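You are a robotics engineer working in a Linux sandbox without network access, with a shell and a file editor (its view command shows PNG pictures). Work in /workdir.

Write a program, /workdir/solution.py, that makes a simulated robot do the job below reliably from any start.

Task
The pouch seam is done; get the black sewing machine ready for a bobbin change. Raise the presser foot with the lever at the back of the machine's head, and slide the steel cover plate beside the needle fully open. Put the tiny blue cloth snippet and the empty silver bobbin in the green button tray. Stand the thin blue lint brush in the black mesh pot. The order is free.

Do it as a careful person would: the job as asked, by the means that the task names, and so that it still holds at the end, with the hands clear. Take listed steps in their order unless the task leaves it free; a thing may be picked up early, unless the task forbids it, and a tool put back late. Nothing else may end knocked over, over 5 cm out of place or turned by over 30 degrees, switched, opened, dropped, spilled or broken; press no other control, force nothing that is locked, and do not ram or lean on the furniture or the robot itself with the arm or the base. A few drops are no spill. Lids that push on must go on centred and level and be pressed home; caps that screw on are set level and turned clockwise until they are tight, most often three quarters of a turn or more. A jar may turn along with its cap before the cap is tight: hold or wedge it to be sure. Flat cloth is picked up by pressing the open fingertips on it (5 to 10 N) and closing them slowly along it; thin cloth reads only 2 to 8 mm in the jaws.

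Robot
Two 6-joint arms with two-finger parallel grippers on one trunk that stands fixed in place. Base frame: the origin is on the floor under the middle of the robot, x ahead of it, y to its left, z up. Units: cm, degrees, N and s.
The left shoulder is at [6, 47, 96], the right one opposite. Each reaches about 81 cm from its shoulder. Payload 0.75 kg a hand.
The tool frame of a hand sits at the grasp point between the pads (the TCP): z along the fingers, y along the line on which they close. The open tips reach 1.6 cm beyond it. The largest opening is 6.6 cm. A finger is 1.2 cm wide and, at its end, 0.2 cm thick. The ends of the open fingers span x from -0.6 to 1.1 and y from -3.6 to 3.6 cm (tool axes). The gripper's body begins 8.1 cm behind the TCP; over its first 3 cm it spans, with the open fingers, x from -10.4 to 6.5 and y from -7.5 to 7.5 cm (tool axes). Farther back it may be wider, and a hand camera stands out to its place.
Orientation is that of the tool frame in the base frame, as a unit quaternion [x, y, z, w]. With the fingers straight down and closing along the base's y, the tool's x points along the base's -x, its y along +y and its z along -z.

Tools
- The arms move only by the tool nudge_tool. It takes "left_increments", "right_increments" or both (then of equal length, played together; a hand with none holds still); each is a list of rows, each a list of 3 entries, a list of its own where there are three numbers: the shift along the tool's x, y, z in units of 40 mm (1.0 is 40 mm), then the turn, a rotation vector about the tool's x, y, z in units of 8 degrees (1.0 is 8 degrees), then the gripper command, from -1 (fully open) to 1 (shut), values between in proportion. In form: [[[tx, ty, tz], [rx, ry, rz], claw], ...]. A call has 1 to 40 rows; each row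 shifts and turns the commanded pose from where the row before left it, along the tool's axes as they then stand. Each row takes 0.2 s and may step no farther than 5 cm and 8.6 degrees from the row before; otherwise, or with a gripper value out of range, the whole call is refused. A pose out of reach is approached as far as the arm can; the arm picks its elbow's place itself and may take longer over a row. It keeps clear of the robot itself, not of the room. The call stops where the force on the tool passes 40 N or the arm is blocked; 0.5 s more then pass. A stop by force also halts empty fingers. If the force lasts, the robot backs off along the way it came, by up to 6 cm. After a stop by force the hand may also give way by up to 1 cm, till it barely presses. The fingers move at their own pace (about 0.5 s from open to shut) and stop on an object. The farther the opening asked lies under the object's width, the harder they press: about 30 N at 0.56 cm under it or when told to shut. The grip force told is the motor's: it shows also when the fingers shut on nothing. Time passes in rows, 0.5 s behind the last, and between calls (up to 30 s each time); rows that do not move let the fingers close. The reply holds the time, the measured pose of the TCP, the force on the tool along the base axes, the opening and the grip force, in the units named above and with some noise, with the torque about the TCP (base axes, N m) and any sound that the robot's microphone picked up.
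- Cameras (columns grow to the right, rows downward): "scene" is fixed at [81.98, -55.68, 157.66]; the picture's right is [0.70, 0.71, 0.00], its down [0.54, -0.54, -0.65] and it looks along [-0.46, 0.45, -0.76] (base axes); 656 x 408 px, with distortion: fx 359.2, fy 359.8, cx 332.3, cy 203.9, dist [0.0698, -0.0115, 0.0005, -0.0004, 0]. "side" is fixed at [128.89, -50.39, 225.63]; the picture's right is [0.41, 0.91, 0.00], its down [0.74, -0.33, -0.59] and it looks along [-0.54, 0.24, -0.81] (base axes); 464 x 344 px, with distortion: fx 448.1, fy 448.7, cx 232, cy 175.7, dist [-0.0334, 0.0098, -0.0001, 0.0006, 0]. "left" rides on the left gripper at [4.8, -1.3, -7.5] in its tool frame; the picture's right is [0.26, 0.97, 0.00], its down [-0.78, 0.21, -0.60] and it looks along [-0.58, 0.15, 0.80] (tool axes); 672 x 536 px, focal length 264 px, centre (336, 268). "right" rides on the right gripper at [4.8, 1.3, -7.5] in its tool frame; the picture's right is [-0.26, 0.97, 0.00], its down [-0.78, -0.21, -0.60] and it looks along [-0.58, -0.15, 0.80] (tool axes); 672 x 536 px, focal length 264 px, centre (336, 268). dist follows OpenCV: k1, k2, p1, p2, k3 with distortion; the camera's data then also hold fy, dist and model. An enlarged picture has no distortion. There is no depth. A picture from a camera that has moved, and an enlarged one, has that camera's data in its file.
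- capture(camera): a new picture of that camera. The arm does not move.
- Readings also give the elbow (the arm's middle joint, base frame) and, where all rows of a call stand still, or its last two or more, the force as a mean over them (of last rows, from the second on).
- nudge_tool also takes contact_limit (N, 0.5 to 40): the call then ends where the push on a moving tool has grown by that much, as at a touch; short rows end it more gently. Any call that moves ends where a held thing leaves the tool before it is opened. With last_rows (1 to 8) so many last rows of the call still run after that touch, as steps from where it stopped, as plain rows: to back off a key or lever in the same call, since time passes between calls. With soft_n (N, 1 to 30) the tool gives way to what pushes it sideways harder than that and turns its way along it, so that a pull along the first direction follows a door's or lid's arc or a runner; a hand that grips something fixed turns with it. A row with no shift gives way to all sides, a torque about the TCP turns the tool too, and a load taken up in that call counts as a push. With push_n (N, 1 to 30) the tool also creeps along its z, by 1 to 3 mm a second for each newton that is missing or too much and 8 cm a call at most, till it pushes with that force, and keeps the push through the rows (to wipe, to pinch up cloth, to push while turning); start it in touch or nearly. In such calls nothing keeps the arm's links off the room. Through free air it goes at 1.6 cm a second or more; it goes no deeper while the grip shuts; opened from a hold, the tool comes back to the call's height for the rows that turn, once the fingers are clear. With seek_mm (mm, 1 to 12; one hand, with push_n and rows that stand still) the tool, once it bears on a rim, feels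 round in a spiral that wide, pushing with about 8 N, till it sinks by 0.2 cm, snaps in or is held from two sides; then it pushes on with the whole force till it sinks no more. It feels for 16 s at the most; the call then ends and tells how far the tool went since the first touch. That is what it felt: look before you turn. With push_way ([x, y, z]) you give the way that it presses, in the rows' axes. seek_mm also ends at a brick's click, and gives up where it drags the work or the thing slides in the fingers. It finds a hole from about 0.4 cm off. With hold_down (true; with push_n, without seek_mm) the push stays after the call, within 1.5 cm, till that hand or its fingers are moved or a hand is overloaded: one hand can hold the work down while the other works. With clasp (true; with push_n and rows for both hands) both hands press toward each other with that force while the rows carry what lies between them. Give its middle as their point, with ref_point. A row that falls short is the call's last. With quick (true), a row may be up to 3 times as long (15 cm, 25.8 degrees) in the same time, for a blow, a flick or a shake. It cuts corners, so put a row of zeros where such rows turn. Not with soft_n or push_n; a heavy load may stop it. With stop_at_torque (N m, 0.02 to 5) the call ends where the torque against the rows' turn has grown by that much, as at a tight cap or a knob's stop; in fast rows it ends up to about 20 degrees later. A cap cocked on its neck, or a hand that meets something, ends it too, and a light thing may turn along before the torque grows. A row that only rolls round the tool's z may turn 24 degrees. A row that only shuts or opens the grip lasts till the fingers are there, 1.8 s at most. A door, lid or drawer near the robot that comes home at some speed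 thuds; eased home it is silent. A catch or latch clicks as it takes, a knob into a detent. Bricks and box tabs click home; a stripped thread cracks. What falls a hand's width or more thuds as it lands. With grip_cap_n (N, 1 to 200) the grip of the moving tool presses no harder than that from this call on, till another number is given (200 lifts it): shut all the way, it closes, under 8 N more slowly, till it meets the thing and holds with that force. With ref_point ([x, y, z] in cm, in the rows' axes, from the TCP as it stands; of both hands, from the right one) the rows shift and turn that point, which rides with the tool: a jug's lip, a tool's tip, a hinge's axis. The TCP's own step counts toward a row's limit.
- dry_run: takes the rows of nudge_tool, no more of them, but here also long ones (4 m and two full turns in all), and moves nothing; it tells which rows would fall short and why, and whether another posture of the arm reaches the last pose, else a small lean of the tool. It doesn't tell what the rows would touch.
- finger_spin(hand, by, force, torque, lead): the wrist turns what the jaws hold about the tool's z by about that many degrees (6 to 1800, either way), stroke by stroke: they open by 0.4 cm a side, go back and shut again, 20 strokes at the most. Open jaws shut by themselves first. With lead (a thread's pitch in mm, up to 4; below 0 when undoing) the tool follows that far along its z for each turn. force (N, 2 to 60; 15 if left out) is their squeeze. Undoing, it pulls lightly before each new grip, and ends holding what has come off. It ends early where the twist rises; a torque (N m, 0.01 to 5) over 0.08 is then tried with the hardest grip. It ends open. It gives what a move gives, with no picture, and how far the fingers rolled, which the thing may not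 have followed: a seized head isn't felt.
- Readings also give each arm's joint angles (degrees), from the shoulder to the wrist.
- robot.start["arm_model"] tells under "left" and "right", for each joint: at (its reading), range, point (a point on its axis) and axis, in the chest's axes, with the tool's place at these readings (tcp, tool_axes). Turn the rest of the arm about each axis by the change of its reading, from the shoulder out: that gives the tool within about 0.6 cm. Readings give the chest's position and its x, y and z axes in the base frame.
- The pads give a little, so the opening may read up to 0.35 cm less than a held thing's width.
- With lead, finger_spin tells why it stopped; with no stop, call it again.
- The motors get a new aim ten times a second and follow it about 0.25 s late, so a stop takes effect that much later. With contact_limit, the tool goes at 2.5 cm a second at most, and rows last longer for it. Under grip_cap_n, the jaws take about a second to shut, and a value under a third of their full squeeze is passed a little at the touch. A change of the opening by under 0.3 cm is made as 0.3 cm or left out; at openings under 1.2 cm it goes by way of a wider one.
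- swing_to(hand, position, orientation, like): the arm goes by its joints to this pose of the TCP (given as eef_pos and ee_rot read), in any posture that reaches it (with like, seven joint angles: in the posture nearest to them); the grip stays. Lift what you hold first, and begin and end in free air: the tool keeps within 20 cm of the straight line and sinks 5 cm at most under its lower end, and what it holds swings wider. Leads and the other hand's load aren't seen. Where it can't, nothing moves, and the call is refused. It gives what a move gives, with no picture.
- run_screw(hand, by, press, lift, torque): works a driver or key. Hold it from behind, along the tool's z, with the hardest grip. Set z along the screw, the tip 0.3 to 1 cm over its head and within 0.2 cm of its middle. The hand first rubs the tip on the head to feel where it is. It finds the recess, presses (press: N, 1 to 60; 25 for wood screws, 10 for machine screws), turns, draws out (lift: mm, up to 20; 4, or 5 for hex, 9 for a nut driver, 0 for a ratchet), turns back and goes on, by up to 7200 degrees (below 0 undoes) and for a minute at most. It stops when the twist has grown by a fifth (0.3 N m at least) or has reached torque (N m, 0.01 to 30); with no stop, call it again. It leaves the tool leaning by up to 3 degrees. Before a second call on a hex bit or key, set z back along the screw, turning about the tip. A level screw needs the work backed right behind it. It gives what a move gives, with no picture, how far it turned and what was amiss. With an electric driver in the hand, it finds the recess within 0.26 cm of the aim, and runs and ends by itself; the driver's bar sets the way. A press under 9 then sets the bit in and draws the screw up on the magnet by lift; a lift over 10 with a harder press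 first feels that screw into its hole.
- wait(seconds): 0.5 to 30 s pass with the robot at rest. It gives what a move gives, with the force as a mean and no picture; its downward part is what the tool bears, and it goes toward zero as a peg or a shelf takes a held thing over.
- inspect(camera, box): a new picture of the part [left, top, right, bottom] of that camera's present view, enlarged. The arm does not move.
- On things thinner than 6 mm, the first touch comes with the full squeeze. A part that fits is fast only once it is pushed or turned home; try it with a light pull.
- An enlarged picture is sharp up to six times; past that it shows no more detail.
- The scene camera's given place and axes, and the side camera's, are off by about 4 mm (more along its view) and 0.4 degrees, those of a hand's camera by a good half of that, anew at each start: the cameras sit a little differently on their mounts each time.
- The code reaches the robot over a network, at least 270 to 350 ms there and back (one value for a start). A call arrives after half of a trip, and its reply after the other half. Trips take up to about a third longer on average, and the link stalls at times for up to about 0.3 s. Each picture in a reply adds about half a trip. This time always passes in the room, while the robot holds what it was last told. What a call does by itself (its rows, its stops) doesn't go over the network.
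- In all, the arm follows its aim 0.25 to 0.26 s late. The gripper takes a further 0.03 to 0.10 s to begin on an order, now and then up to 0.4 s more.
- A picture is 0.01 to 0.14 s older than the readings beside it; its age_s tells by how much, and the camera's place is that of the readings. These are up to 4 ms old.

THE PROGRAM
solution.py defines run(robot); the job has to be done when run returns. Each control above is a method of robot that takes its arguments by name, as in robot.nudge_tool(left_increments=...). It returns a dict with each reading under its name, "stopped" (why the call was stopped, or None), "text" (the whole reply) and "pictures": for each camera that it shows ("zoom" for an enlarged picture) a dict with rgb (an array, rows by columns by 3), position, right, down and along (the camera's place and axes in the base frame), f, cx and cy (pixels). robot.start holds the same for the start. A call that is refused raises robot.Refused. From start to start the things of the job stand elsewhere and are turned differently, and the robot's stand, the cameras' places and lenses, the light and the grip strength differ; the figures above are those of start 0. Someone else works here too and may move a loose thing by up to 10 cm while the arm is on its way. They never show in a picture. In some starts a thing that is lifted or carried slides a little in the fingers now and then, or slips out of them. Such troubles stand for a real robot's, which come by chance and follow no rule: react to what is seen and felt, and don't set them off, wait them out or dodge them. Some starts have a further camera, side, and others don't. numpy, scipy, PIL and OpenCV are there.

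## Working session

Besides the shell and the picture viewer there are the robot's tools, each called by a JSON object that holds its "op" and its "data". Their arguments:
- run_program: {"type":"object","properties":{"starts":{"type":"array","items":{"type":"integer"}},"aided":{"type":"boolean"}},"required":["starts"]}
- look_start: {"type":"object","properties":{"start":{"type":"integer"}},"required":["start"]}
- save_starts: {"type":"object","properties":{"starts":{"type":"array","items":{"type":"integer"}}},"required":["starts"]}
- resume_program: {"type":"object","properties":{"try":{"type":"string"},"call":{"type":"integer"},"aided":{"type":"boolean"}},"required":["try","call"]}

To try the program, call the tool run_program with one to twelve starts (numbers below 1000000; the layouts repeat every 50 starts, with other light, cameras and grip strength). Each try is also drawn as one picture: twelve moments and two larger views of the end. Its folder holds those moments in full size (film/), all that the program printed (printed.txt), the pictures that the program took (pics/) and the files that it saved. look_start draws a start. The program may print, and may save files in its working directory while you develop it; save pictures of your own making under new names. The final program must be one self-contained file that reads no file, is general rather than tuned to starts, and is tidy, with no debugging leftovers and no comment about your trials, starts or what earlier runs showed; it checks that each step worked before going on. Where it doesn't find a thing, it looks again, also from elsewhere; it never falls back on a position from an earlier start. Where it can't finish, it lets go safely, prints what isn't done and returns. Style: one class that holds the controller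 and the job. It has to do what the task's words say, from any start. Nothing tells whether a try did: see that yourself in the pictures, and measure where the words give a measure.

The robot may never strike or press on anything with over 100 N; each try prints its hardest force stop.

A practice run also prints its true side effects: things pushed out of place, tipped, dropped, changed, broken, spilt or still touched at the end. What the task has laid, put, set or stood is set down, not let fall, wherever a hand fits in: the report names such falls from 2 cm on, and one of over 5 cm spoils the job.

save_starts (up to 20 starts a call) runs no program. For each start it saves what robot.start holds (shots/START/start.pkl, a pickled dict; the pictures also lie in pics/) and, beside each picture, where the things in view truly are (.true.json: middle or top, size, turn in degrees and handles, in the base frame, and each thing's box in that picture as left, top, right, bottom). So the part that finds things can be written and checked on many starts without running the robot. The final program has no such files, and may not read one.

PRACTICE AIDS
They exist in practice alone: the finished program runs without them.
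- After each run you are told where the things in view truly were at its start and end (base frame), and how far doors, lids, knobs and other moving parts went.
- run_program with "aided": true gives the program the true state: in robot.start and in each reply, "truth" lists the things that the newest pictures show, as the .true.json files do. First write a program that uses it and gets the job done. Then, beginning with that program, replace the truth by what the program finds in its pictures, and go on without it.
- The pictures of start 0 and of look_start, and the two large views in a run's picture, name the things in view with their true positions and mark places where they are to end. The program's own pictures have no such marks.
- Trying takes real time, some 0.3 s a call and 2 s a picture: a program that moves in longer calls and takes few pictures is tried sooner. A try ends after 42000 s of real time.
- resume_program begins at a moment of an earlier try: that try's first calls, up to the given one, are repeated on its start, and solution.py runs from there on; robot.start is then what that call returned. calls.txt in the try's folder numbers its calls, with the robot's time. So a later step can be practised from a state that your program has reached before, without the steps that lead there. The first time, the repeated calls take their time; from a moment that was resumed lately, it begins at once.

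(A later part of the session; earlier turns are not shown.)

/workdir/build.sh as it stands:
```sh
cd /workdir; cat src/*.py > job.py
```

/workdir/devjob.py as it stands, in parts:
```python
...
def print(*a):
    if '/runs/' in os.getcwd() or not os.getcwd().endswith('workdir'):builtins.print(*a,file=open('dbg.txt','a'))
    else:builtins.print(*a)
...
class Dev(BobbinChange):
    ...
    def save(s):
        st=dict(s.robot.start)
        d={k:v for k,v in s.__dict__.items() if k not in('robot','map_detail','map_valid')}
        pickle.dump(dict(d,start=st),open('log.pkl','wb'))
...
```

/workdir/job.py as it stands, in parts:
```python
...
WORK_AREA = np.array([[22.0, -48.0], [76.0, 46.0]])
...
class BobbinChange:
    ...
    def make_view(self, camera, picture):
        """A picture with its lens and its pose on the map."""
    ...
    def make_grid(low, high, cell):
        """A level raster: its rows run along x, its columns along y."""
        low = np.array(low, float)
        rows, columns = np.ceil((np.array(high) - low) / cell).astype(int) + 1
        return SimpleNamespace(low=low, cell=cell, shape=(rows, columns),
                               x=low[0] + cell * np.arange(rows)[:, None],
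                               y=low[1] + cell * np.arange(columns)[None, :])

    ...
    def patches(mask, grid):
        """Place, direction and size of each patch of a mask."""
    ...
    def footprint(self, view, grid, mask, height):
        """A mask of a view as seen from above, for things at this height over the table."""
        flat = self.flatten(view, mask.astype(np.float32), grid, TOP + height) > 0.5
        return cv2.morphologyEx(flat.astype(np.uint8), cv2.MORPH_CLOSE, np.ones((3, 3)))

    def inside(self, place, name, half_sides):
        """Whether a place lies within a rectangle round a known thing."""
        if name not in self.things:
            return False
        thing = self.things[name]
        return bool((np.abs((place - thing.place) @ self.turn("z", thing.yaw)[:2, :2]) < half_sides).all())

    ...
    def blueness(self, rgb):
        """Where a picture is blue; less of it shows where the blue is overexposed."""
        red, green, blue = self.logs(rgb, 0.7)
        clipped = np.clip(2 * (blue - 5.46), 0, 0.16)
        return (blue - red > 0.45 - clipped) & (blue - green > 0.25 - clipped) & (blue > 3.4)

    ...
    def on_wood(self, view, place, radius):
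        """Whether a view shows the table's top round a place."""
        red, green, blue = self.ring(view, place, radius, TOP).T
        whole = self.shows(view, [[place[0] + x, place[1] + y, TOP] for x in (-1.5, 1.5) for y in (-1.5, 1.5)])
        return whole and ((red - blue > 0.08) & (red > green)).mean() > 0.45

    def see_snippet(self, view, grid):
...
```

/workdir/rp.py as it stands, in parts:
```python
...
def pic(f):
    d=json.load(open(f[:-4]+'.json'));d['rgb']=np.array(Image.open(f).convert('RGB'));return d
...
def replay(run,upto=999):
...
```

```bash
cd /workdir && sed -n 1400,1650p solution.py; cat sheet.py; ls
```

```text
        return self.best(arm, options, self.hand_points(arm, 3.0), self.solids(but=[name]), 0.2, 1.5)

    def tray_stroke(self, name):
        """How to draw the tray from inside clear of a thing; None if there is no need or no room for it."""
        arm, tray, points = self.right, self.things["tray"], self.hand_points(self.right, 0)
        reach = 1.2 if name == "snippet" else 0
        thing = self.carry(self.frame(self.things[name], TOP), [[-reach, 0, 0], [0, 0, 0], [reach, 0, 0]])
        walls = [(self.frame(tray), *SHAPES["tray"][0][1:])]
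        if self.clearance(np.eye(4), thing, walls) > FINGER_ROOM:
            return None
        machine, options = self.frame(self.things["machine"]), []
        others = self.solids(but=["tray"]) + [(machine, (3.1, PLATE_TRAVEL + 3.2), 0, BED_TOP, False)]
        for turn, length in itertools.product(range(0, 360, 90), (1.0, 1.5, 2.0)):
            moving = self.frame(tray, TOP) @ self.pose([0, 0, 0], self.turn("z", turn))
            way, front = moving[:3, 0], [[TRAY_SIDE / 2 + length, aside, 0] for aside in np.linspace(-4.7, 4.7, 20)]
            on_leaf = self.carry(np.linalg.inv(machine) @ moving, [length, 0, 0])[:2] - LEAF_MIDDLE
            if (self.clearance(self.pose(-length * way), thing, walls) < FINGER_ROOM + 0.2
                    or self.clearance(moving, np.array(front), others) < 0.3 or (np.abs(on_leaf) > LEAF_HALF - 3).any()
                    or np.linalg.norm(self.tray_shift + length * way) > TRAY_LEEWAY):
                continue
            for swerve, lean in itertools.product((0, -20, 20), range(0, 41, 10)):
                axes = self.pointing(self.bearing(arm, tray.place) + swerve, lean)
                pose = self.grip_pose(tray.place, axes, BUTTON_TOP + 0.7)
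                places = self.carry(np.linalg.inv(moving) @ pose, points)
                free = TRAY_SIDE / 2 - 0.3 - places[places[:, 2] < TRAY_HEIGHT, 0].max()
                options.append(self.option(abs(length - 1.5) + lean / 45, pose, self.shifted(pose, (free + length) * way),
                                           shift=length * way))
        return self.best(arm, options, points, self.solids(but=["tray"]), 0.5)

    def draw_tray(self, stroke):
        """Sets the shut fingers into the tray and draws it along by its wall."""
        arm, (first, last) = self.right, stroke.poses
        arm.opening = 0
        if not self.travel(arm, self.shifted(first, [0, 0, 4])) or self.has_moved("tray"):
            return
        self.tray_shift += stroke.shift
        if self.settle(arm, first, within=0.25):
            self.settle(arm, last, within=0.25, step=0.4, tries=2)
            self.settle(arm, self.shifted(self.where(arm), -stroke.shift), within=0.5)
        self.settle(arm, self.shifted(self.where(arm), [0, 0, 4]), within=0.8)

    def snippet_grip(self):
        """The grip on the snippet, closing along it if there is room."""
        snippet, options = self.things["snippet"], []
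        for turn, lean in itertools.product(range(0, 360, 10), range(-30, 61, 5)):
            axes = self.pointing(snippet.yaw + turn, lean)
            pose = self.grip_pose(snippet.place, axes, TOP + 0.05, point=self.cloth_point(axes))
            askew = abs(math.cos(math.radians(turn)))
            options.append(self.option(abs(lean) / 45 + max(0, abs(lean) - 25) / 8 + 6 * askew, pose))
        return self.best_grip("snippet", options)

    def bobbin_grip(self):
        """The grip on the bobbin, lower and deeper if banked, and if it may be at the lean that the tray will need."""
        spot, options = self.tray_spot("bobbin"), []
        for heading, bank, lean in itertools.product(range(0, 360, 15), BOBBIN_BANKS, range(-30, 56, 5)):
            axes = self.turn("z", heading) @ self.turn("x", bank) @ self.pointing(0, lean)
            tipping = 0 if spot is None else 5 * np.linalg.norm(axes[2] - spot.pose[2, :3])
            level, point = (TOP + 0.05, PAD) if bank else (TOP + 0.2, PINCH)
            pose = self.grip_pose(self.things["bobbin"].place, axes, level, OPENING["bobbin"] - 0.6, point)
            options.append(self.option(abs(lean) / 90 + abs(bank) / 8 + tipping, pose))
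        return self.best_grip("bobbin", options)

    def stow(self, name):
        """Puts the snippet or the bobbin in the tray."""
        points = TIP + np.array(list(itertools.product((-1, 1), (-1, 1), (-0.5, 0.6))))
        for _ in range(8):
            tray = self.find("tray")
            if tray is None:
                return False
            if self.in_tray(name):
                del self.tray_before[name]
                return True
            if self.find(name) is None:
                if name == "bobbin" and name in self.tray_before and self.has_gained(tray, self.tray_before[name]):
                    return True
                return any("tray" in self.note(self.look_at("tray", aside)) and self.in_tray(name)
                           for aside in (50, -50))
            stroke = self.tray_stroke(name)
            if stroke is not None:
                self.draw_tray(stroke)
                continue
            grip = self.bobbin_grip() if name == "bobbin" else self.snippet_grip()
            if grip is None:
                if self.longest_span == STRETCHED_SPAN:
                    return False
                self.longest_span = STRETCHED_SPAN
                continue
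            picked = self.pick(name, grip, points)
            self.tray_before[name] = tray
            if picked:
                up = grip.pose[2, :3] if name == "bobbin" else None
                spot = self.deliver("tray", partial(self.tray_spot, name, up), 4)
                if spot is not None:
                    self.release(name)
                    self.tray_spots.append(spot.offset)
        return False

    # ------------------------------------------------------------ the brush

    def lying(self, brush):
        return self.frame(brush, TOP + BRUSH_HEIGHT / 2)

    def brush_grip(self, along, lean, roll, skew=0, bank=0):
        """A grip across the brush, with the brush's pose in the hand once the jaws have squared it."""
        spot = self.lying(self.things["brush"]) @ self.pose([along, 0, 0], self.turn("z", skew))
        axes = spot[:3, :3] @ self.turn("x", bank) @ self.pointing(180, lean, roll)
        pose = self.grip_pose(spot[:2, 3], axes, TOP + (0.05 if bank else 0.12), OPENING["brush"] - 0.6)
        return self.option(abs(lean) / 45 + abs(skew) / 15 + abs(bank) / 10, pose,
                           hold=np.linalg.inv(pose) @ spot @ self.pose([-along, 0, 0]), layout=None)

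    def brush_points(self, frame):
        return self.carry(frame, [[along, 0, 0] for along in np.linspace(-BRUSH_LENGTH / 2, BRUSH_LENGTH / 2, 16)])

    def pot_spot(self, hold):
        """How to hold the hand to stand the brush on the pot's floor, bristles up, best with the pot left in sight."""
        arm, pot = self.right, self.things["pot"]
        options, sight = [], np.linspace([*pot.place, TOP + POT_HEIGHT / 2], self.plain_view("scene").pose[:3, 3], 60)
        for swerve, tilt in itertools.product(range(-105, 106, 15), (-10, 0, 10, 20)):
            standing = self.turn("z", self.bearing(arm, pot.place) + swerve) @ self.turn("y", -90 - tilt)
            brush = self.pose([*pot.place, POT_FLOOR + 4.6], standing) @ self.pose([BRUSH_LENGTH / 2 - 4.5, 0, 0])
            pose = brush @ np.linalg.inv(hold)
            above = self.shifted(pose, [0, 0, POT_HEIGHT + 2])
            hiding = max(0, 11 - np.linalg.norm(sight - self.carry(above, [0, 0, -12]), axis=1).min())
            options.append(self.option(abs(tilt) / 20 + hiding / 4, pose, above, pose @ self.pose([0, 0, -RETREAT])))
        return self.best(arm, options, self.hand_points(arm, OPENING["brush"]), self.solids(but=["brush"]), 0.8)

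    def standing_holds(self):
        """The ways to hold the brush near its bristles that let it be stood in the pot, each with its cost."""
        holds = []
        for along, lean, roll in itertools.product((4.6, 3.0), range(-10, 51, 10), (0, 180)):
            grip = self.brush_grip(along, lean, roll)
            spot = self.pot_spot(grip.hold)
            if spot is not None:
                holds.append((grip.hold, grip.cost + spot.cost + (4.6 - along) / 3))
        return holds

    def standing_grip(self, brush, holds):
        """The best grip that takes a brush lying thus in one of these holds."""
        options = [self.option(cost, self.lying(brush) @ np.linalg.inv(hold), hold=hold, layout=None)
                   for hold, cost in holds]
        return self.best_grip("brush", options, 0.3)

    def free_layouts(self):
        """Free places on the leaf to lay the brush with its bristles toward the arm, the handiest first."""
        machine, layouts = self.frame(self.things["machine"]), []
        walls = [(frame, half, rounding, math.inf, False) for frame, half, rounding, *_ in self.solids(but=["brush"])]
        for x, y, swerve in itertools.product(range(-12, 13, 3), range(-15, 16, 3), range(-90, 91, 30)):
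            place = self.carry(machine, [*(LEAF_MIDDLE + [x, y]), 0])[:2]
            layout = SimpleNamespace(place=place, yaw=self.bearing(self.right, place) + 180 + swerve)
            points = self.brush_points(self.frame(layout, TOP))
            room = min(self.clearance(np.eye(4), points, walls),
                       (LEAF_HALF - np.abs(self.carry(np.linalg.inv(machine), points)[:, :2] - LEAF_MIDDLE)).min())
            layout.cost = np.linalg.norm(place - self.things["brush"].place) / 12 + abs(swerve) / 90 + max(0, 4 - room)
            if room > 2:
                layouts.append(layout)
        return sorted(layouts, key=lambda layout: layout.cost)

    def turning_grip(self, holds):
        """A grip to lay the brush down again, turned so that it can be taken in one of these holds."""
        grips, others = [], self.solids(but=["brush"])
        for along, *angles in itertools.product((0, -2.5, 2.5, -5, 5), range(-40, 41, 10), (0, 180), (0, -25, 25),
                                                (0, -15, 15)):
            grip = self.best_grip("brush", [self.brush_grip(along, *angles)])
            if grip is not None and self.clearance(np.eye(4), self.brush_points(grip.pose @ grip.hold), others) > 0.7:
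                grip.cost += abs(along) / 4
                grips.append(grip)
        grips, turns = sorted(grips, key=lambda grip: grip.cost)[:60], []
        for layout in self.free_layouts():
            then = self.standing_grip(layout, holds)
            lay = then and self.best_grip("brush", [
                self.option(grip.cost, self.lying(layout) @ np.linalg.inv(grip.hold), grip=grip)
                for grip in grips], 0.5)
            if lay is not None:
                turns.append(self.option(lay.cost + then.cost + layout.cost, lay.grip.pose, lay.pose,
                                         hold=lay.grip.hold, layout=layout))
            if len(turns) == 20:
                break
        return min(turns, key=lambda turn: turn.cost, default=None)

    def brush_stands(self):
        """Whether a hand's view and the scene camera's show the brush in the pot."""
        pot = self.find("pot")
        if pot is None or "brush" in self.things:
            return False
        self.park(self.right)
        return self.in_pot([pot.view, self.look_closely("scene", np.array([*pot.place, TOP + 6]), 12)])

    def stand_brush(self):
        for _ in range(7):
            if self.pot_filled and self.brush_stands():
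                return True
            if self.find("pot") is None or self.find("brush") is None:
                return False
            self.pot_filled = False
            holds = self.standing_holds()
            grip = self.standing_grip(self.things["brush"], holds) or self.turning_grip(holds)
            if grip is None:
                return False
            if not self.pick("brush", grip, self.brush_points(grip.hold)):
                continue
            if grip.layout is not None:
                self.held.origin = grip.poses[1]
                self.put_back()
                self.things["brush"] = grip.layout
                continue
            if self.deliver("pot", partial(self.pot_spot, grip.hold), POT_HEIGHT + 2) is not None:
                self.release("brush", backward=True)
            self.pot_filled = True
        return False

    # ------------------------------------------------------------- the job

    def strays(self, names):
        """Which of these things lie on the table after all."""
        for name in names:
            self.things.pop(name, None)
        seen = self.note(self.overview())
        return [name for name in names if name in seen & self.things.keys() and name in self.note(self.look_at(name))]

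    def attempt(self, action, *arguments):
        """What an action gives; None if the robot refuses one of its calls."""
        try:
            return action(*arguments)
        except self.robot.Refused as refusal:
            print("Refused:", refusal)
            return None

    def work(self):
        steps = {"foot": self.raise_foot, "plate": self.open_plate, "snippet": partial(self.stow, "snippet"),
                 "bobbin": partial(self.stow, "bobbin"), "brush": self.stand_brush}
        undone = list(steps)
        surveyed = any(self.attempt(self.survey, shift) for shift in ([0, 0, 0], [2, -3, 3], [-2, 2, 1]))
        for span in (EASY_SPAN, STRETCHED_SPAN, STRETCHED_SPAN):
            if not (surveyed and undone):
                break
            for name in list(undone):
                self.longest_span = span
                if self.attempt(steps[name]):
                    undone.remove(name)
                if self.held is not None:
                    self.attempt(self.put_back)
            undone += self.attempt(self.strays, [name for name in OPENING if name not in undone]) or []
        for arm in self.arms.values():
            self.attempt(self.park, arm)
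        print("Not done: " + "; ".join(STEPS[name] for name in undone) if undone else "All done.")


def run(robot):
    BobbinChange(robot).work()
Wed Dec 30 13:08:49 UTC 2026: solution.py = final.py (v1), start unaided on 20..
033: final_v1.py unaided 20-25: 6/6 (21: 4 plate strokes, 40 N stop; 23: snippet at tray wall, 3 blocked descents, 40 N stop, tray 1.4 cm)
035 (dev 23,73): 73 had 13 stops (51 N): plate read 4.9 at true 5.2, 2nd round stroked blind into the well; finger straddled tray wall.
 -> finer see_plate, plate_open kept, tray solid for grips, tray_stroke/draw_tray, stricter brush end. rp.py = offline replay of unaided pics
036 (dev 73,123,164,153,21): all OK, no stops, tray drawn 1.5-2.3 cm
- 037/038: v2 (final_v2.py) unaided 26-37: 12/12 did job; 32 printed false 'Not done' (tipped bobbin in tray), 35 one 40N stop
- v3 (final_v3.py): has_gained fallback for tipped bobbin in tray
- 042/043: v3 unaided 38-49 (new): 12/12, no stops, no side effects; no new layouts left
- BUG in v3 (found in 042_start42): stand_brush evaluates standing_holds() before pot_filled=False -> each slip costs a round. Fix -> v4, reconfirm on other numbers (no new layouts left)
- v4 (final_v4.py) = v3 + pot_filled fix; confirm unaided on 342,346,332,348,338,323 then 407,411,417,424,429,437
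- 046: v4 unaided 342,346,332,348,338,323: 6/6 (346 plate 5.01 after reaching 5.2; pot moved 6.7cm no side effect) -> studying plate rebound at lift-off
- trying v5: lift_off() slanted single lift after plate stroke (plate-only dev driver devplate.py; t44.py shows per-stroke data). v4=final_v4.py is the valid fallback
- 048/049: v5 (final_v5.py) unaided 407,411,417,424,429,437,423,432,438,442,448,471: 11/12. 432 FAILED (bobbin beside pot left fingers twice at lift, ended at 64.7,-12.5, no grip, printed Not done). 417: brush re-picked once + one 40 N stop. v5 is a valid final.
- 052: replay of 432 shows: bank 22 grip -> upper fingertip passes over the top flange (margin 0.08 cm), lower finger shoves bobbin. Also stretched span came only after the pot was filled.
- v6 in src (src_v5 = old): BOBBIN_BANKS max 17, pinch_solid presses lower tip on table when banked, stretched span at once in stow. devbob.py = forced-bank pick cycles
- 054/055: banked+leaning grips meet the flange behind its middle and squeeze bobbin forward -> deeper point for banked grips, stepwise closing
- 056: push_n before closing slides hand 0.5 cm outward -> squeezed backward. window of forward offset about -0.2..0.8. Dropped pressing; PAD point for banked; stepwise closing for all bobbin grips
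"""sheet.py run... : right-hand pictures after the survey"""
from PIL import Image, ImageDraw
import glob,os,sys
rows=[];w,h=168,100
for r in sys.argv[1:]:
    fs=sorted(glob.glob(f'runs/{r}/pics/*_right.png')+glob.glob(f'runs/{r}/pics/*_left.png'))[16:]
    W=Image.new('RGB',(w*12,h*((len(fs)+11)//12)+6))
    for i,f in enumerate(fs):
        im=Image.open(f).convert('RGB').crop((0,0,672,400)).resize((w,h),Image.LANCZOS); ImageDraw.Draw(im).text((3,3),r[-2:]+':'+os.path.basename(f)[:5],fill='yellow'); W.paste(im,(w*(i%12),h*(i//12)))
    rows.append(W)
A=Image.new('RGB',(w*12,sum(r.height for r in rows)));y=0
for r in rows:A.paste(r,(0,y));y+=r.height
A.save('v/a.png');print(A.size)
__pycache__
anom.sh
build.sh
camerr.py
dev.py
devbob.py
devjob.py
devplate.py
devsol.py
ed.py
final.py
final.sh
final_v1.py
final_v2.py
final_v3.py
final_v4.py
final_v5.py
final_v6.py
job.py
mont.py
pics
probe.py
rect.py
reg.py
rp.py
runs
sheet.py
shots
show.py
six.py
solution.py
src
src_032
src_v5
start0
summ.py
t1.py
t10.py
t11.py
t12.py
t13.py
t14.py
t15.py
t16.py
t17.py
t18.py
t19.py
t2.py
t20.py
t21.py
t22.py
t23.py
t24.py
t25.py
t26.py
t27.py
t28.py
t29.py
t3.py
t30.py
t31.py
t32.py
t33.py
t34.py
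t35.py
t36.py
t37.py
t38.py
t39.py
t4.py
t40.py
t41.py
t42.py
t43.py
t44.py
t45.py
t46.py
t47.py
t48.py
t49.py
t5.py
t6.py
t7.py
t8.py
t9.py
td.py
tf.py
tl.py
tp.py
v
```

```bash
cd /workdir; cat rp.py; cat ed.py; cat final.sh; ls src; python sheet.py 058_start532; sed -n 329,660p runs/058_start532/calls.txt | awk '{printf "%s:%s:%s ", $1,$2,substr($4,1,3); for(i=5;i<=NF;i++) printf "%s ",$i}'
```

```text
"""offline replay of the pictures of an unaided run"""
import sys,glob,json,pickle,re,os
from PIL import Image
from job import *
np.set_printoptions(precision=2,suppress=True,linewidth=200)
def pic(f):
    d=json.load(open(f[:-4]+'.json'));d['rgb']=np.array(Image.open(f).convert('RGB'));return d
class R(BobbinChange):
    def debug(s,*a):pass
    def say(s,*a):pass
def replay(run,upto=999):
    st=int(run.split('start')[1])
    start=pickle.load(open(f'shots/{st}/start.pkl','rb'))
    fs=[f for f in sorted(glob.glob(f'runs/{run}/pics/*.png')) if not os.path.basename(f).startswith('000')]
    zs=iter([f for f in fs if 'zoom' in f])
    rob=SimpleNamespace(start=start,inspect=lambda **k:{'pictures':{'zoom':pic(next(zs))}})
    j=R(rob);m=j.mosaic('scene');j.map_detail,j.map_valid=j.grain(m,j.grid)
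    hs=[f for f in fs if 'zoom' not in f];views=[m]
    for f in hs[:14]:
        v=j.make_view(f[:-4].split('_')[-1],pic(f));j.locate(v);views.append(v)
    for v in views[1:]:v.pose=j.camera_pose(j.arms[v.camera],v.read)
    j.things['machine']=j.see_machine(views);j.note(m);j.m=m
    return j,hs[14:]
def edit(p,*pairs):
    p='/workdir/src/'+p;s=open(p).read()
    for a,b in pairs:
        if isinstance(a,tuple):
            i=s.index(a[0]);a=s[i:s.index(a[1],i)] if a[1] else s[i:]
        assert s.count(a)==1,(p,a,s.count(a))
        s=s.replace(a,b)
    open(p,'w').write(s)
cd /workdir; sh build.sh
grep -vE '^\s*self\.(debug|say)\(' job.py | cat -s > /tmp/f.py
python - <<'P'
import re
s=open('/tmp/f.py').read().replace('\n\nclass BobbinChange','\n\n\nclass BobbinChange')
s=s.rstrip('\n')+'\n\n\ndef run(robot):\n    BobbinChange(robot).work()\n'
open('/workdir/final.py','w').write(s)
compile(s,'final.py','exec')
names=re.findall(r'def (\w+)',s)+re.findall(r'\b([A-Z][A-Z_]{2,})\b',s)
print('unused',sorted({n for n in names if len(re.findall(r'\b'+n+r'\b',s))<2}-{'__init__','run'}))
print('long',[(i+1,len(l)) for i,l in enumerate(s.split('\n')) if len(l)>126],len(s.split('\n')))
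P
0_head.py
a_core.py
b_view.py
c_find.py
d_plan.py
e_look.py
f_job.py
(2016, 906)
329:682.6:nud 330:683.0:ins 331:684.2:cap 332:686.6:nud 333:686.9:ins 334:688.0:cap 335:690.1:nud 336:691.6:nud 337:692.7:nud 338:694.0:nud 339:696.4:nud 340:697.5:nud 341:699.4:nud 342:701.0:nud 343:702.6:nud 344:708.5:nud 345:708.9:ins 346:709.9:cap 347:712.6:nud 348:713.0:ins 349:713.7:cap 350:715.6:nud 351:717.7:nud 352:719.4:nud 353:722.3:nud 354:722.6:cap 355:728.1:nud 356:728.4:cap 357:733.2:nud 358:734.3:nud 359:734.7:cap 360:742.4:nud 361:742.8:ins 362:744.1:cap 363:746.5:nud 364:746.9:ins 365:748.2:cap 366:750.1:nud 367:751.4:nud 368:752.5:nud 369:753.6:nud 370:754.9:nud 371:756.8:nud 372:758.4:nud 373:763.1:nud 374:764.4:nud 375:764.8:ins 376:765.6:cap 377:769.4:nud 378:770.5:nud 379:771.6:nud 380:772.0:ins 381:772.8:cap 382:774.5:nud 383:776.6:nud 384:779.0:nud 385:780.4:nud 386:785.4:nud 387:785.8:cap 388:791.5:nud 389:792.6:nud 390:795.3:nud 391:795.7:ins 392:796.5:ins 393:797.2:ins 394:797.8:ins 395:798.4:ins 396:799.1:ins 397:799.7:ins 398:800.4:ins 399:801.0:ins 400:801.6:ins 401:809.1:nud 402:810.5:nud 403:811.6:nud 404:812.0:cap 405:816.5:nud 406:817.6:nud 407:818.0:cap 408:825.2:nud 409:828.0:nud 410:828.3:ins 411:828.9:ins 412:829.5:ins 413:830.1:ins 414:830.7:ins 415:831.4:ins 416:832.0:ins 417:832.7:ins 418:833.3:ins 419:837.9:nud 420:839.0:nud 421:839.4:cap 422:844.3:nud 423:844.7:cap 424:848.9:nud 425:849.2:cap 426:853.9:nud 427:854.3:cap 428:858.6:nud 429:858.9:cap 430:863.7:nud 431:864.1:cap 432:870.8:nud 433:871.2:cap 434:880.2:nud 435:880.6:cap 436:887.0:nud 437:888.3:nud 438:888.7:cap 439:894.2:nud 440:894.7:cap 441:901.2:nud 442:904.0:nud 443:904.4:ins 444:905.0:ins 445:905.6:ins 446:906.3:ins 447:906.9:ins 448:907.5:ins 449:908.2:ins 450:908.8:ins 451:909.4:ins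 452:917.0:nud 453:918.1:nud 454:919.2:nud 455:920.3:nud 456:920.8:cap 457:924.9:nud 458:926.1:nud 459:926.5:cap 460:933.5:nud 461:936.2:nud 462:936.6:ins 463:937.3:ins 464:937.9:ins 465:938.6:ins 466:939.2:ins 467:939.8:ins 468:940.4:ins 469:941.1:ins 470:941.7:ins 471:946.3:nud 472:946.8:cap 473:951.5:nud 474:952.7:nud 475:953.1:cap 476:958.0:nud 477:958.5:cap 478:963.6:nud 479:964.0:cap 480:970.0:nud 481:970.4:cap 482:975.1:nud 483:977.6:nud 484:978.1:ins 485:979.4:cap 486:981.1:nud 487:981.5:ins 488:982.6:cap 489:984.4:nud 490:986.6:nud 491:988.0:nud 492:993.7:nud 493:996.4:nud 494:996.8:ins 495:997.4:ins 496:998.0:ins 497:998.6:ins 498:999.3:ins 499:1000.0:ins 500:1000.5:ins 501:1001.1:ins 502:1001.8:ins 503:1009.2:nud 504:1010.3:nud 505:1011.4:nud 506:1011.8:cap 507:1016.0:nud 508:1016.5:cap 509:1021.9:nud 510:1024.4:nud 511:1024.8:ins 512:1025.9:cap 513:1028.7:nud 514:1029.8:nud 515:1031.0:nud 516:1034.3:nud 517:1035.5:nud 518:1035.9:ins 519:1037.2:cap 520:1039.5:nud 521:1040.5:nud 522:1041.9:nud 523:1043.2:nud 524:1044.4:nud 525:1046.3:nud 526:1046.7:cap 527:1048.6:nud 528:1050.1:nud 529:1051.6:nud 530:1052.8:nud 531:1054.1:nud 532:1055.2:nud 533:1056.3:nud 534:1057.8:nud 535:1058.8:nud 536:1060.0:nud 537:1061.9:nud 538:1062.3:cap 539:1065.6:nud 540:1066.9:nud 541:1068.4:nud 542:1071.1:nud 543:1072.2:nud 544:1073.9:nud 545:1075.8:nud 546:1081.6:nud 547:1084.3:nud 548:1084.7:ins 549:1085.3:ins 550:1085.9:ins 551:1086.5:ins 552:1087.2:ins 553:1087.8:ins 554:1088.4:ins 555:1089.0:ins 556:1089.7:ins 557:1097.2:nud 558:1098.6:nud 559:1099.1:cap 560:1103.9:nud 561:1104.3:cap 562:1108.9:nud 563:1111.4:nud 564:1111.8:ins 565:1113.0:cap 566:1116.0:nud 567:1118.0:nud 568:1118.4:ins 569:1119.7:cap 570:1121.4:nud 571:1123.5:nud 572:1125.3:nud 573:1131.0:nud 574:1133.8:nud 575:1134.2:ins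 576:1134.8:ins 577:1135.4:ins 578:1136.0:ins 579:1136.7:ins 580:1137.3:ins 581:1138.0:ins 582:1138.6:ins 583:1139.2:ins 584:1147.0:nud 585:1148.1:nud 586:1149.3:nud 587:1149.7:cap 588:1153.7:nud 589:1154.1:cap 590:1159.3:nud 591:1160.8:nud 592:1161.2:ins 593:1162.5:cap 594:1164.5:nud 595:1165.0:ins 596:1166.1:cap 597:1167.8:nud 598:1170.0:nud 599:1172.0:nud 600:1177.8:nud 601:1180.4:nud 602:1180.8:ins 603:1181.4:ins 604:1182.1:ins 605:1182.7:ins 606:1183.3:ins 607:1183.9:ins 608:1184.5:ins 609:1185.2:ins 610:1185.8:ins 611:1193.7:nud 612:1195.0:nud 613:1196.3:nud 614:1196.6:cap 615:1202.1:nud 616:1202.5:cap 617:1210.6:nud 618:1213.4:nud 619:1213.8:ins 620:1214.5:ins 621:1215.1:ins 622:1215.8:ins 623:1216.5:ins 624:1217.1:ins 625:1217.8:ins 626:1218.4:ins 627:1219.0:ins 628:1223.4:nud 629:1223.7:cap 630:1228.9:nud 631:1229.3:cap 632:1233.7:nud 633:1234.1:cap 634:1239.9:nud 635:1240.3:cap 636:1245.9:nud 637:1246.2:cap 638:1251.8:nud 639:1252.2:cap 640:1259.9:nud 641:1260.3:cap 642:1270.4:nud 643:1270.8:cap 644:1277.3:nud 645:1278.8:nud 646:1279.2:cap 647:1285.7:nud 648:1286.1:cap 649:1293.2:nud 650:1296.1:nud 651:1296.4:ins 652:1297.1:ins 653:1297.7:ins 654:1298.3:ins 655:1298.9:ins 656:1299.5:ins 657:1300.2:ins 658:1300.8:ins 659:1301.3:ins 
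```

View /workdir/v/a.png

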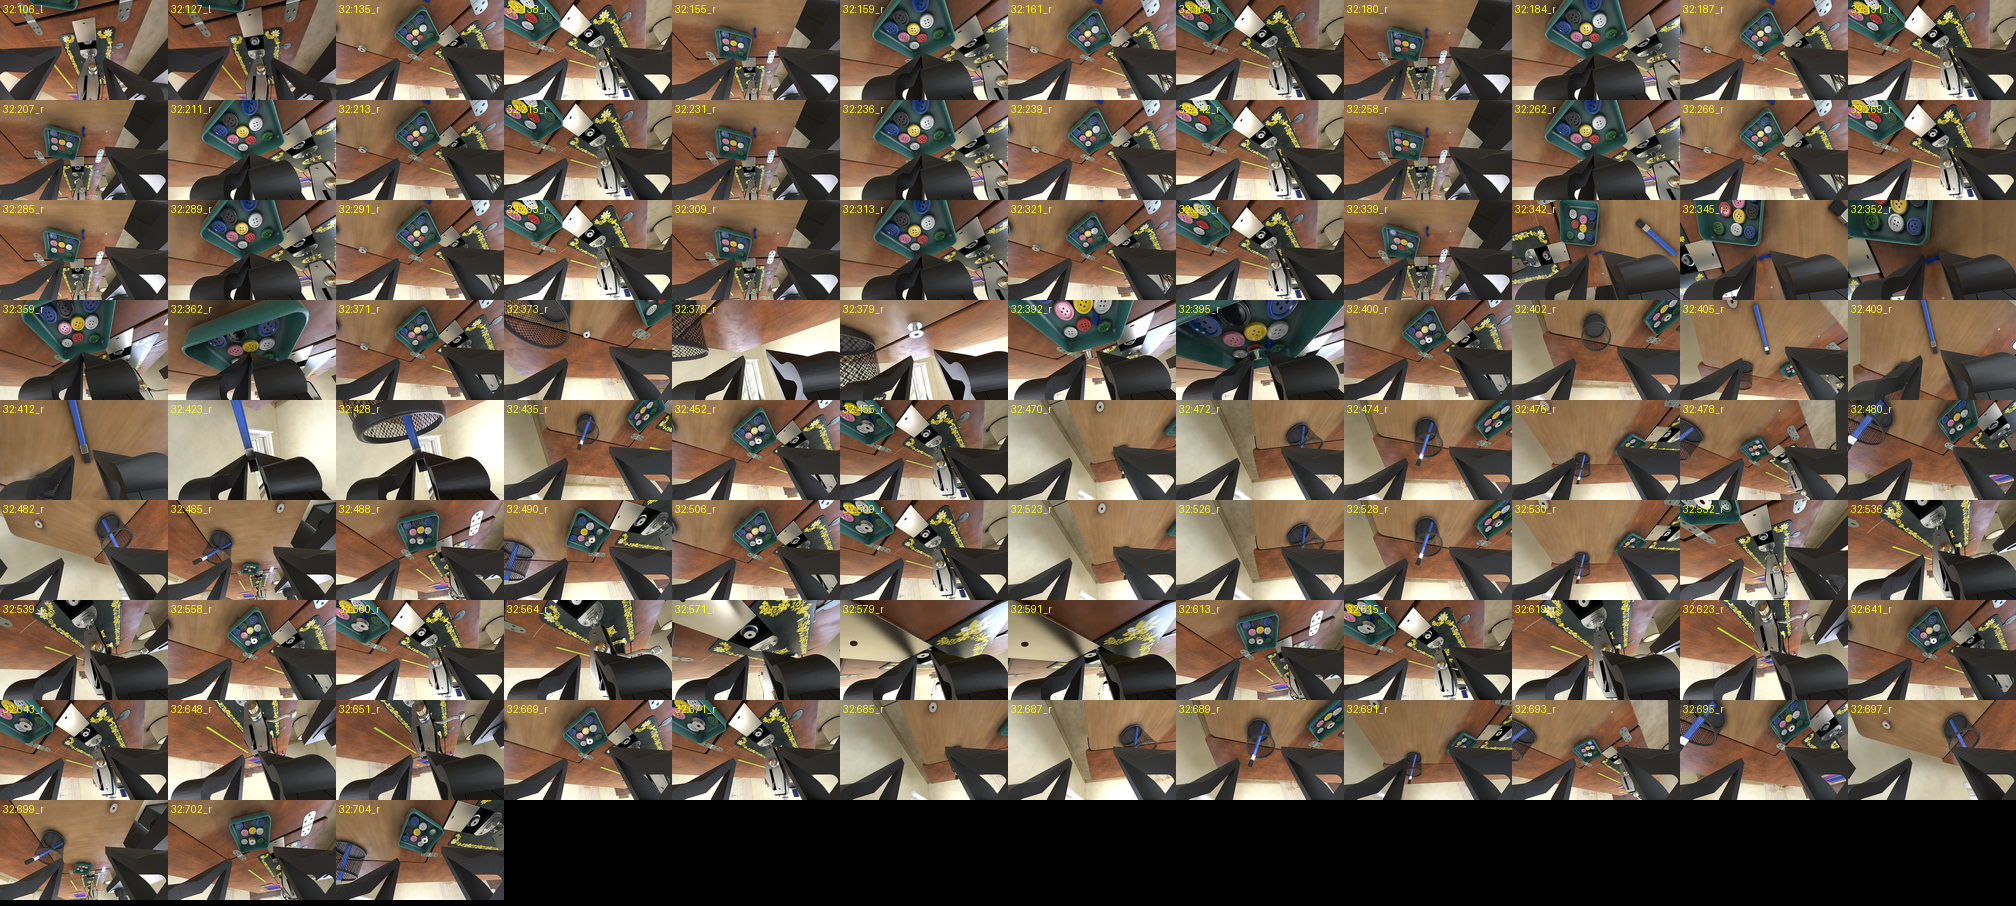

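{"op": "save_starts", "data": {"starts": [532]}}

```text
shots/532: start.pkl, pics/000_scene.true.json, pics/000_right.true.json, pics/000_left.true.json, pics/000_side.true.json
```

```bash
cd /workdir && ls runs/058_start532/pics/*.png | xargs -n1 basename | tr '\n' ' '; cat devjob.py; cat devsol.py
```

```text
000_left.png 000_right.png 000_scene.png 000_side.png 004_zoom.png 005_zoom.png 007_zoom.png 008_zoom.png 009_zoom.png 010_zoom.png 011_zoom.png 012_zoom.png 013_zoom.png 017_left.png 020_left.png 023_left.png 026_left.png 028_left.png 031_left.png 034_left.png 039_right.png 042_right.png 045_right.png 048_right.png 051_right.png 054_right.png 057_right.png 106_left.png 127_left.png 135_right.png 138_right.png 142_zoom.png 143_zoom.png 144_zoom.png 145_zoom.png 146_zoom.png 147_zoom.png 148_zoom.png 149_zoom.png 150_zoom.png 155_right.png 158_zoom.png 159_right.png 161_right.png 164_right.png 167_zoom.png 168_zoom.png 169_zoom.png 170_zoom.png 171_zoom.png 172_zoom.png 173_zoom.png 174_zoom.png 175_zoom.png 180_right.png 183_zoom.png 184_right.png 187_right.png 191_right.png 194_zoom.png 195_zoom.png 196_zoom.png 197_zoom.png 198_zoom.png 199_zoom.png 200_zoom.png 201_zoom.png 202_zoom.png 207_right.png 210_zoom.png 211_right.png 213_right.png 215_right.png 219_zoom.png 220_zoom.png 221_zoom.png 222_zoom.png 223_zoom.png 224_zoom.png 225_zoom.png 226_zoom.png 227_zoom.png 231_right.png 235_zoom.png 236_right.png 239_right.png 242_right.png 245_zoom.png 247_zoom.png 248_zoom.png 249_zoom.png 250_zoom.png 251_zoom.png 252_zoom.png 253_zoom.png 254_zoom.png 258_right.png 261_zoom.png 262_right.png 266_right.png 269_right.png 272_zoom.png 273_zoom.png 274_zoom.png 275_zoom.png 276_zoom.png 277_zoom.png 278_zoom.png 279_zoom.png 280_zoom.png 285_right.png 288_zoom.png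 289_right.png 291_right.png 293_right.png 297_zoom.png 298_zoom.png 299_zoom.png 300_zoom.png 301_zoom.png 302_zoom.png 303_zoom.png 304_zoom.png 305_zoom.png 309_right.png 312_zoom.png 313_right.png 321_right.png 323_right.png 326_zoom.png 327_zoom.png 328_zoom.png 329_zoom.png 330_zoom.png 331_zoom.png 333_zoom.png 334_zoom.png 335_zoom.png 339_right.png 341_zoom.png 342_right.png 344_zoom.png 345_right.png 352_right.png 358_zoom.png 359_right.png 361_zoom.png 362_right.png 371_right.png 373_right.png 375_zoom.png 376_right.png 378_zoom.png 379_right.png 391_zoom.png 392_right.png 394_zoom.png 395_right.png 400_right.png 402_right.png 405_right.png 408_zoom.png 409_right.png 411_zoom.png 412_right.png 422_zoom.png 423_right.png 427_zoom.png 428_right.png 435_right.png 439_zoom.png 440_zoom.png 441_zoom.png 442_zoom.png 443_zoom.png 444_zoom.png 445_zoom.png 446_zoom.png 447_zoom.png 448_zoom.png 452_right.png 455_right.png 459_zoom.png 460_zoom.png 461_zoom.png 462_zoom.png 463_zoom.png 464_zoom.png 465_zoom.png 466_zoom.png 467_zoom.png 470_right.png 472_right.png 474_right.png 476_right.png 478_right.png 480_right.png 482_right.png 485_right.png 488_right.png 490_right.png 493_zoom.png 494_zoom.png 495_zoom.png 496_zoom.png 497_zoom.png 498_zoom.png 499_zoom.png 500_zoom.png 501_zoom.png 506_right.png 509_right.png 513_zoom.png 514_zoom.png 515_zoom.png 516_zoom.png 517_zoom.png 518_zoom.png 519_zoom.png 520_zoom.png 521_zoom.png 523_right.png 526_right.png 528_right.png 530_right.png 532_right.png 535_zoom.png 536_right.png 538_zoom.png 539_right.png 546_zoom.png 547_zoom.png 548_zoom.png 549_zoom.png 550_zoom.png 551_zoom.png 552_zoom.png 553_zoom.png 554_zoom.png 558_right.png 560_right.png 563_zoom.png 564_right.png 570_zoom.png 571_right.png 579_right.png 591_right.png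 601_zoom.png 602_zoom.png 603_zoom.png 604_zoom.png 605_zoom.png 606_zoom.png 607_zoom.png 608_zoom.png 609_zoom.png 613_right.png 615_right.png 618_zoom.png 619_right.png 622_zoom.png 623_right.png 629_zoom.png 630_zoom.png 631_zoom.png 632_zoom.png 633_zoom.png 634_zoom.png 635_zoom.png 636_zoom.png 637_zoom.png 641_right.png 643_right.png 647_zoom.png 648_right.png 650_zoom.png 651_right.png 657_zoom.png 658_zoom.png 659_zoom.png 660_zoom.png 661_zoom.png 662_zoom.png 663_zoom.png 664_zoom.png 665_zoom.png 669_right.png 671_right.png 674_zoom.png 675_zoom.png 676_zoom.png 677_zoom.png 678_zoom.png 679_zoom.png 680_zoom.png 681_zoom.png 682_zoom.png 685_right.png 687_right.png 689_right.png 691_right.png 693_right.png 695_right.png 697_right.png 699_right.png 702_right.png 704_right.png 708_zoom.png 709_zoom.png 710_zoom.png 711_zoom.png 712_zoom.png 713_zoom.png 714_zoom.png 715_zoom.png 716_zoom.png import sys,pickle,time,copy
from job import *
import builtins,os
def print(*a):
    if '/runs/' in os.getcwd() or not os.getcwd().endswith('workdir'):builtins.print(*a,file=open('dbg.txt','a'))
    else:builtins.print(*a)
np.set_printoptions(precision=2,suppress=True,linewidth=200)
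class Tap:
    def __init__(s,robot,j):s._r=robot;s._j=j
    def __getattr__(s,n):
        f=getattr(s._r,n)
        if n not in('capture','inspect'):return f
        def g(**k):
            r=f(**k);s._j.truth=r.get('truth');return r
        return g
class Dev(BobbinChange):
    def __init__(s,robot):
        s.log=[];s.moves=[];s.tag='';s.truth=None;super().__init__(Tap(robot,s))
    def shoot(s,camera,box=None):
        v=super().shoot(camera,box);v.tag=s.tag;v.truth=s.truth;v.held=s.held and s.held.name;v.reading={k:x for k,x in s.reading.items() if k not in('pictures','text','truth')}
        if s.tag!='tile':s.log.append(v)
        return v
    def mosaic(s,*a,**k):
        t=s.tag;s.tag='tile';v=super().mosaic(*a,**k);s.tag=t;v.tag='mosaic';v.truth=s.truth;v.held=None;v.reading={k:x for k,x in s.reading.items() if k not in('pictures','text','truth')};s.log.append(v);return v
    def align_finely(s,*a):
        c,sh=super().align_finely(*a);s.share=sh;return c,sh
    def locate(s,v):
        t=time.time();arm=s.arms[v.camera];a=s.true_pose(arm,v.read);ok=super().locate(v);b=s.true_pose(arm,v.read)
        if not ok or (len(arm.fixes)>5 and np.linalg.norm(b[:3,3]-a[:3,3])>.25):print('  locate',v.camera,len(arm.fixes),ok,round(s.share,2),'moved',b[:3,3]-a[:3,3],round(np.degrees(Rotation.from_matrix(a[:3,:3].T@b[:3,:3]).magnitude()),2))
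        return ok
    def send(s,arm,rows,**k):
        slim=lambda:{k:x for k,x in s.reading.items() if k not in('pictures','text','truth','arm_model')}
        r0=slim();ok=super().send(arm,rows,**k);s.moves.append((arm.name,rows,k,r0,slim(),s.tag))
        if not ok:print('  STOP',s.reading['stopped'][:150])
        return ok
    def say(s,arm,t=''):
        l=s.reading;h=arm.name;print(t,'t',l['clock'],'p',s.where(arm)[:3,3],'F',l[h+'_force'],'w',l[h+'_gripper_width'],l[h+'_finger_force'],'q',np.delete(np.round(l[h+'_joint angles']),2),l.get('sound',''))
    def debug(s,*a):
        print(*[np.round(x,2) if isinstance(x,(float,np.floating)) else x for x in a])
    def zoom_at(s,camera,P,z):
        v=s.plain_view(camera);u=s.project(v,np.array(P,float));size=np.array(v.rgb.shape[1::-1]);t=size/z
        c=np.clip(u-t/2,0,size-t);return s.shoot(camera,[*c,*(c+t)])
    def save(s):
        st=dict(s.robot.start)
        d={k:v for k,v in s.__dict__.items() if k not in('robot','map_detail','map_valid')}
        pickle.dump(dict(d,start=st),open('log.pkl','wb'))
def load(run):
    d=pickle.load(open(f'/workdir/runs/{run}/log.pkl','rb'));j=Dev(SimpleNamespace(start=d['start']));j.__dict__.update(d);return j
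class Resumed:
    def __init__(s,robot,start):s._r=robot;s.start=start
    def __getattr__(s,n):return getattr(s._r,n)
def resume(run,robot):
    j=load(run);j.robot=Tap(Resumed(robot,j.robot.start),j);j.reading=robot.start
    m=next(v for v in j.log if v.tag=='mosaic');j.map_detail,j.map_valid=j.grain(m,j.grid)
    j.log=[];j.moves=[];j.tray_spots=[];j.pot_filled=False;j.things={'machine':j.things['machine']};j.note(m)
    return j
def true(j,name):
    return [(t['centre'],t.get('lies_open')) for t in j.truth or [] if t['name']==name]
import sys
sys.path.insert(0,'/workdir')
from devjob import *
def run(robot):
    j=Dev(robot)
    try:
        j.work()
    finally:
        j.save()
```

```bash
cd /workdir && cat > t50.py <<'E'
from rp import *
import sys
run='058_start532'
j,hs=replay(run)
print({k:(v.place,round(v.yaw)) for k,v in j.things.items()})
fs=[f for f in sorted(glob.glob(f'runs/{run}/pics/*.png')) if int(os.path.basename(f)[:3])>57]
grid=j.make_grid(WORK_AREA[0],[WORK_AREA[1,0],j.things['machine'].place[1]+9],0.1)
def show(tag,v):
    blue=j.footprint(v,grid,j.blueness(v.rgb),0.2)
    s=j.see_snippet(v,grid)
    print(tag,'->',None if s is None else s.place,[(p.place,round(p.length,1),round(p.breadth,1),round(p.area,2),bool(j.on_wood(v,p.place,2.2))) for p in j.patches(blue,grid) if 0.3<p.area<5 and not j.inside(p.place,'tray',5)])
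show('mosaic',j.m)
for f in hs:
    n=int(os.path.basename(f)[:3])
    v=j.make_view(f[:-4].split('_')[-1],pic(f))
    if n in(135,138,155,339,342,345,371,400,452,455,509,530,532,536,558,560,564,571,615,643):
        show(n,v)
Image.fromarray(j.m.rgb).save('v/m.png')
E
python t50.py
```

```text
{'machine': (array([39.4, 17.1]), 0), 'tray': (array([43.82,  2.4 ]), 72), 'pot': (array([ 54.9, -19.6]), 0), 'brush': (array([ 37.58, -18.57]), 42), 'snippet': (array([36.85, -1.6 ]), 90), 'wound bobbin': (array([ 33.8, -28. ]), 0), 'bobbin': (array([ 59.6, -10.2]), 0)}
mosaic -> [36.85 -1.6 ] [(array([36.85, -1.6 ]), 3.1, 1.0, 2.17, True)]
135 -> [39.15 15.58] [(array([39.15, 15.58]), 1.2, 0.6, 0.48, True), (array([36.96, -0.65]), 1.3, 0.5, 0.35, False)]
138 -> [38.68 15.8 ] [(array([38.68, 15.8 ]), 1.0, 0.6, 0.4, True)]
155 -> [36.82 -1.75] [(array([36.82, -1.75]), 3.2, 1.0, 2.08, True)]
339 -> [36.81 -1.7 ] [(array([36.81, -1.7 ]), 3.1, 1.0, 2.1, True)]
342 -> [36.84 -1.5 ] [(array([36.84, -1.5 ]), 2.6, 0.9, 1.75, True), (array([39.45, 15.7 ]), 1.0, 0.5, 0.43, False)]
345 -> [36.76 -1.56] [(array([36.76, -1.56]), 2.8, 1.0, 2.01, True), (array([39.4 , 15.55]), 1.1, 0.8, 0.73, False)]
371 -> [39.18 15.61] [(array([39.18, 15.61]), 1.2, 0.6, 0.45, True)]
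400 -> None [(array([39.19, 15.54]), 1.1, 0.5, 0.39, True)]
452 -> [39.2  15.55] [(array([39.2 , 15.55]), 1.1, 0.6, 0.49, True)]
455 -> None [(array([38.67, 15.77]), 1.0, 0.6, 0.38, True)]
509 -> None [(array([38.72, 15.77]), 1.0, 0.5, 0.36, False)]
530 -> [38.86 15.63] [(array([38.86, 15.63]), 1.1, 0.6, 0.44, True)]
532 -> [39.2  15.57] [(array([39.2 , 15.57]), 1.1, 0.7, 0.53, True)]
536 -> None []
558 -> None [(array([39.22, 15.55]), 1.2, 0.7, 0.55, False)]
560 -> None [(array([38.67, 15.79]), 1.0, 0.6, 0.38, True)]
564 -> None []
571 -> [38.51 15.74] [(array([38.51, 15.74]), 1.1, 0.8, 0.66, True)]
615 -> [38.69 15.93] [(array([38.69, 15.93]), 1.0, 0.8, 0.52, True)]
643 -> [38.74 15.99] [(array([38.74, 15.99]), 1.0, 0.7, 0.47, True)]
```

```bash
cd /workdir && python - <<'E'
from PIL import Image
W=Image.new('RGB',(1344,1072))
for i,n in enumerate((138,571,371,452)):
    W.paste(Image.open(f'runs/058_start532/pics/{n}_right.png').convert('RGB'),(672*(i%2),536*(i//2)))
W.save('v/a.png')
E
```

```text
(no output)
```

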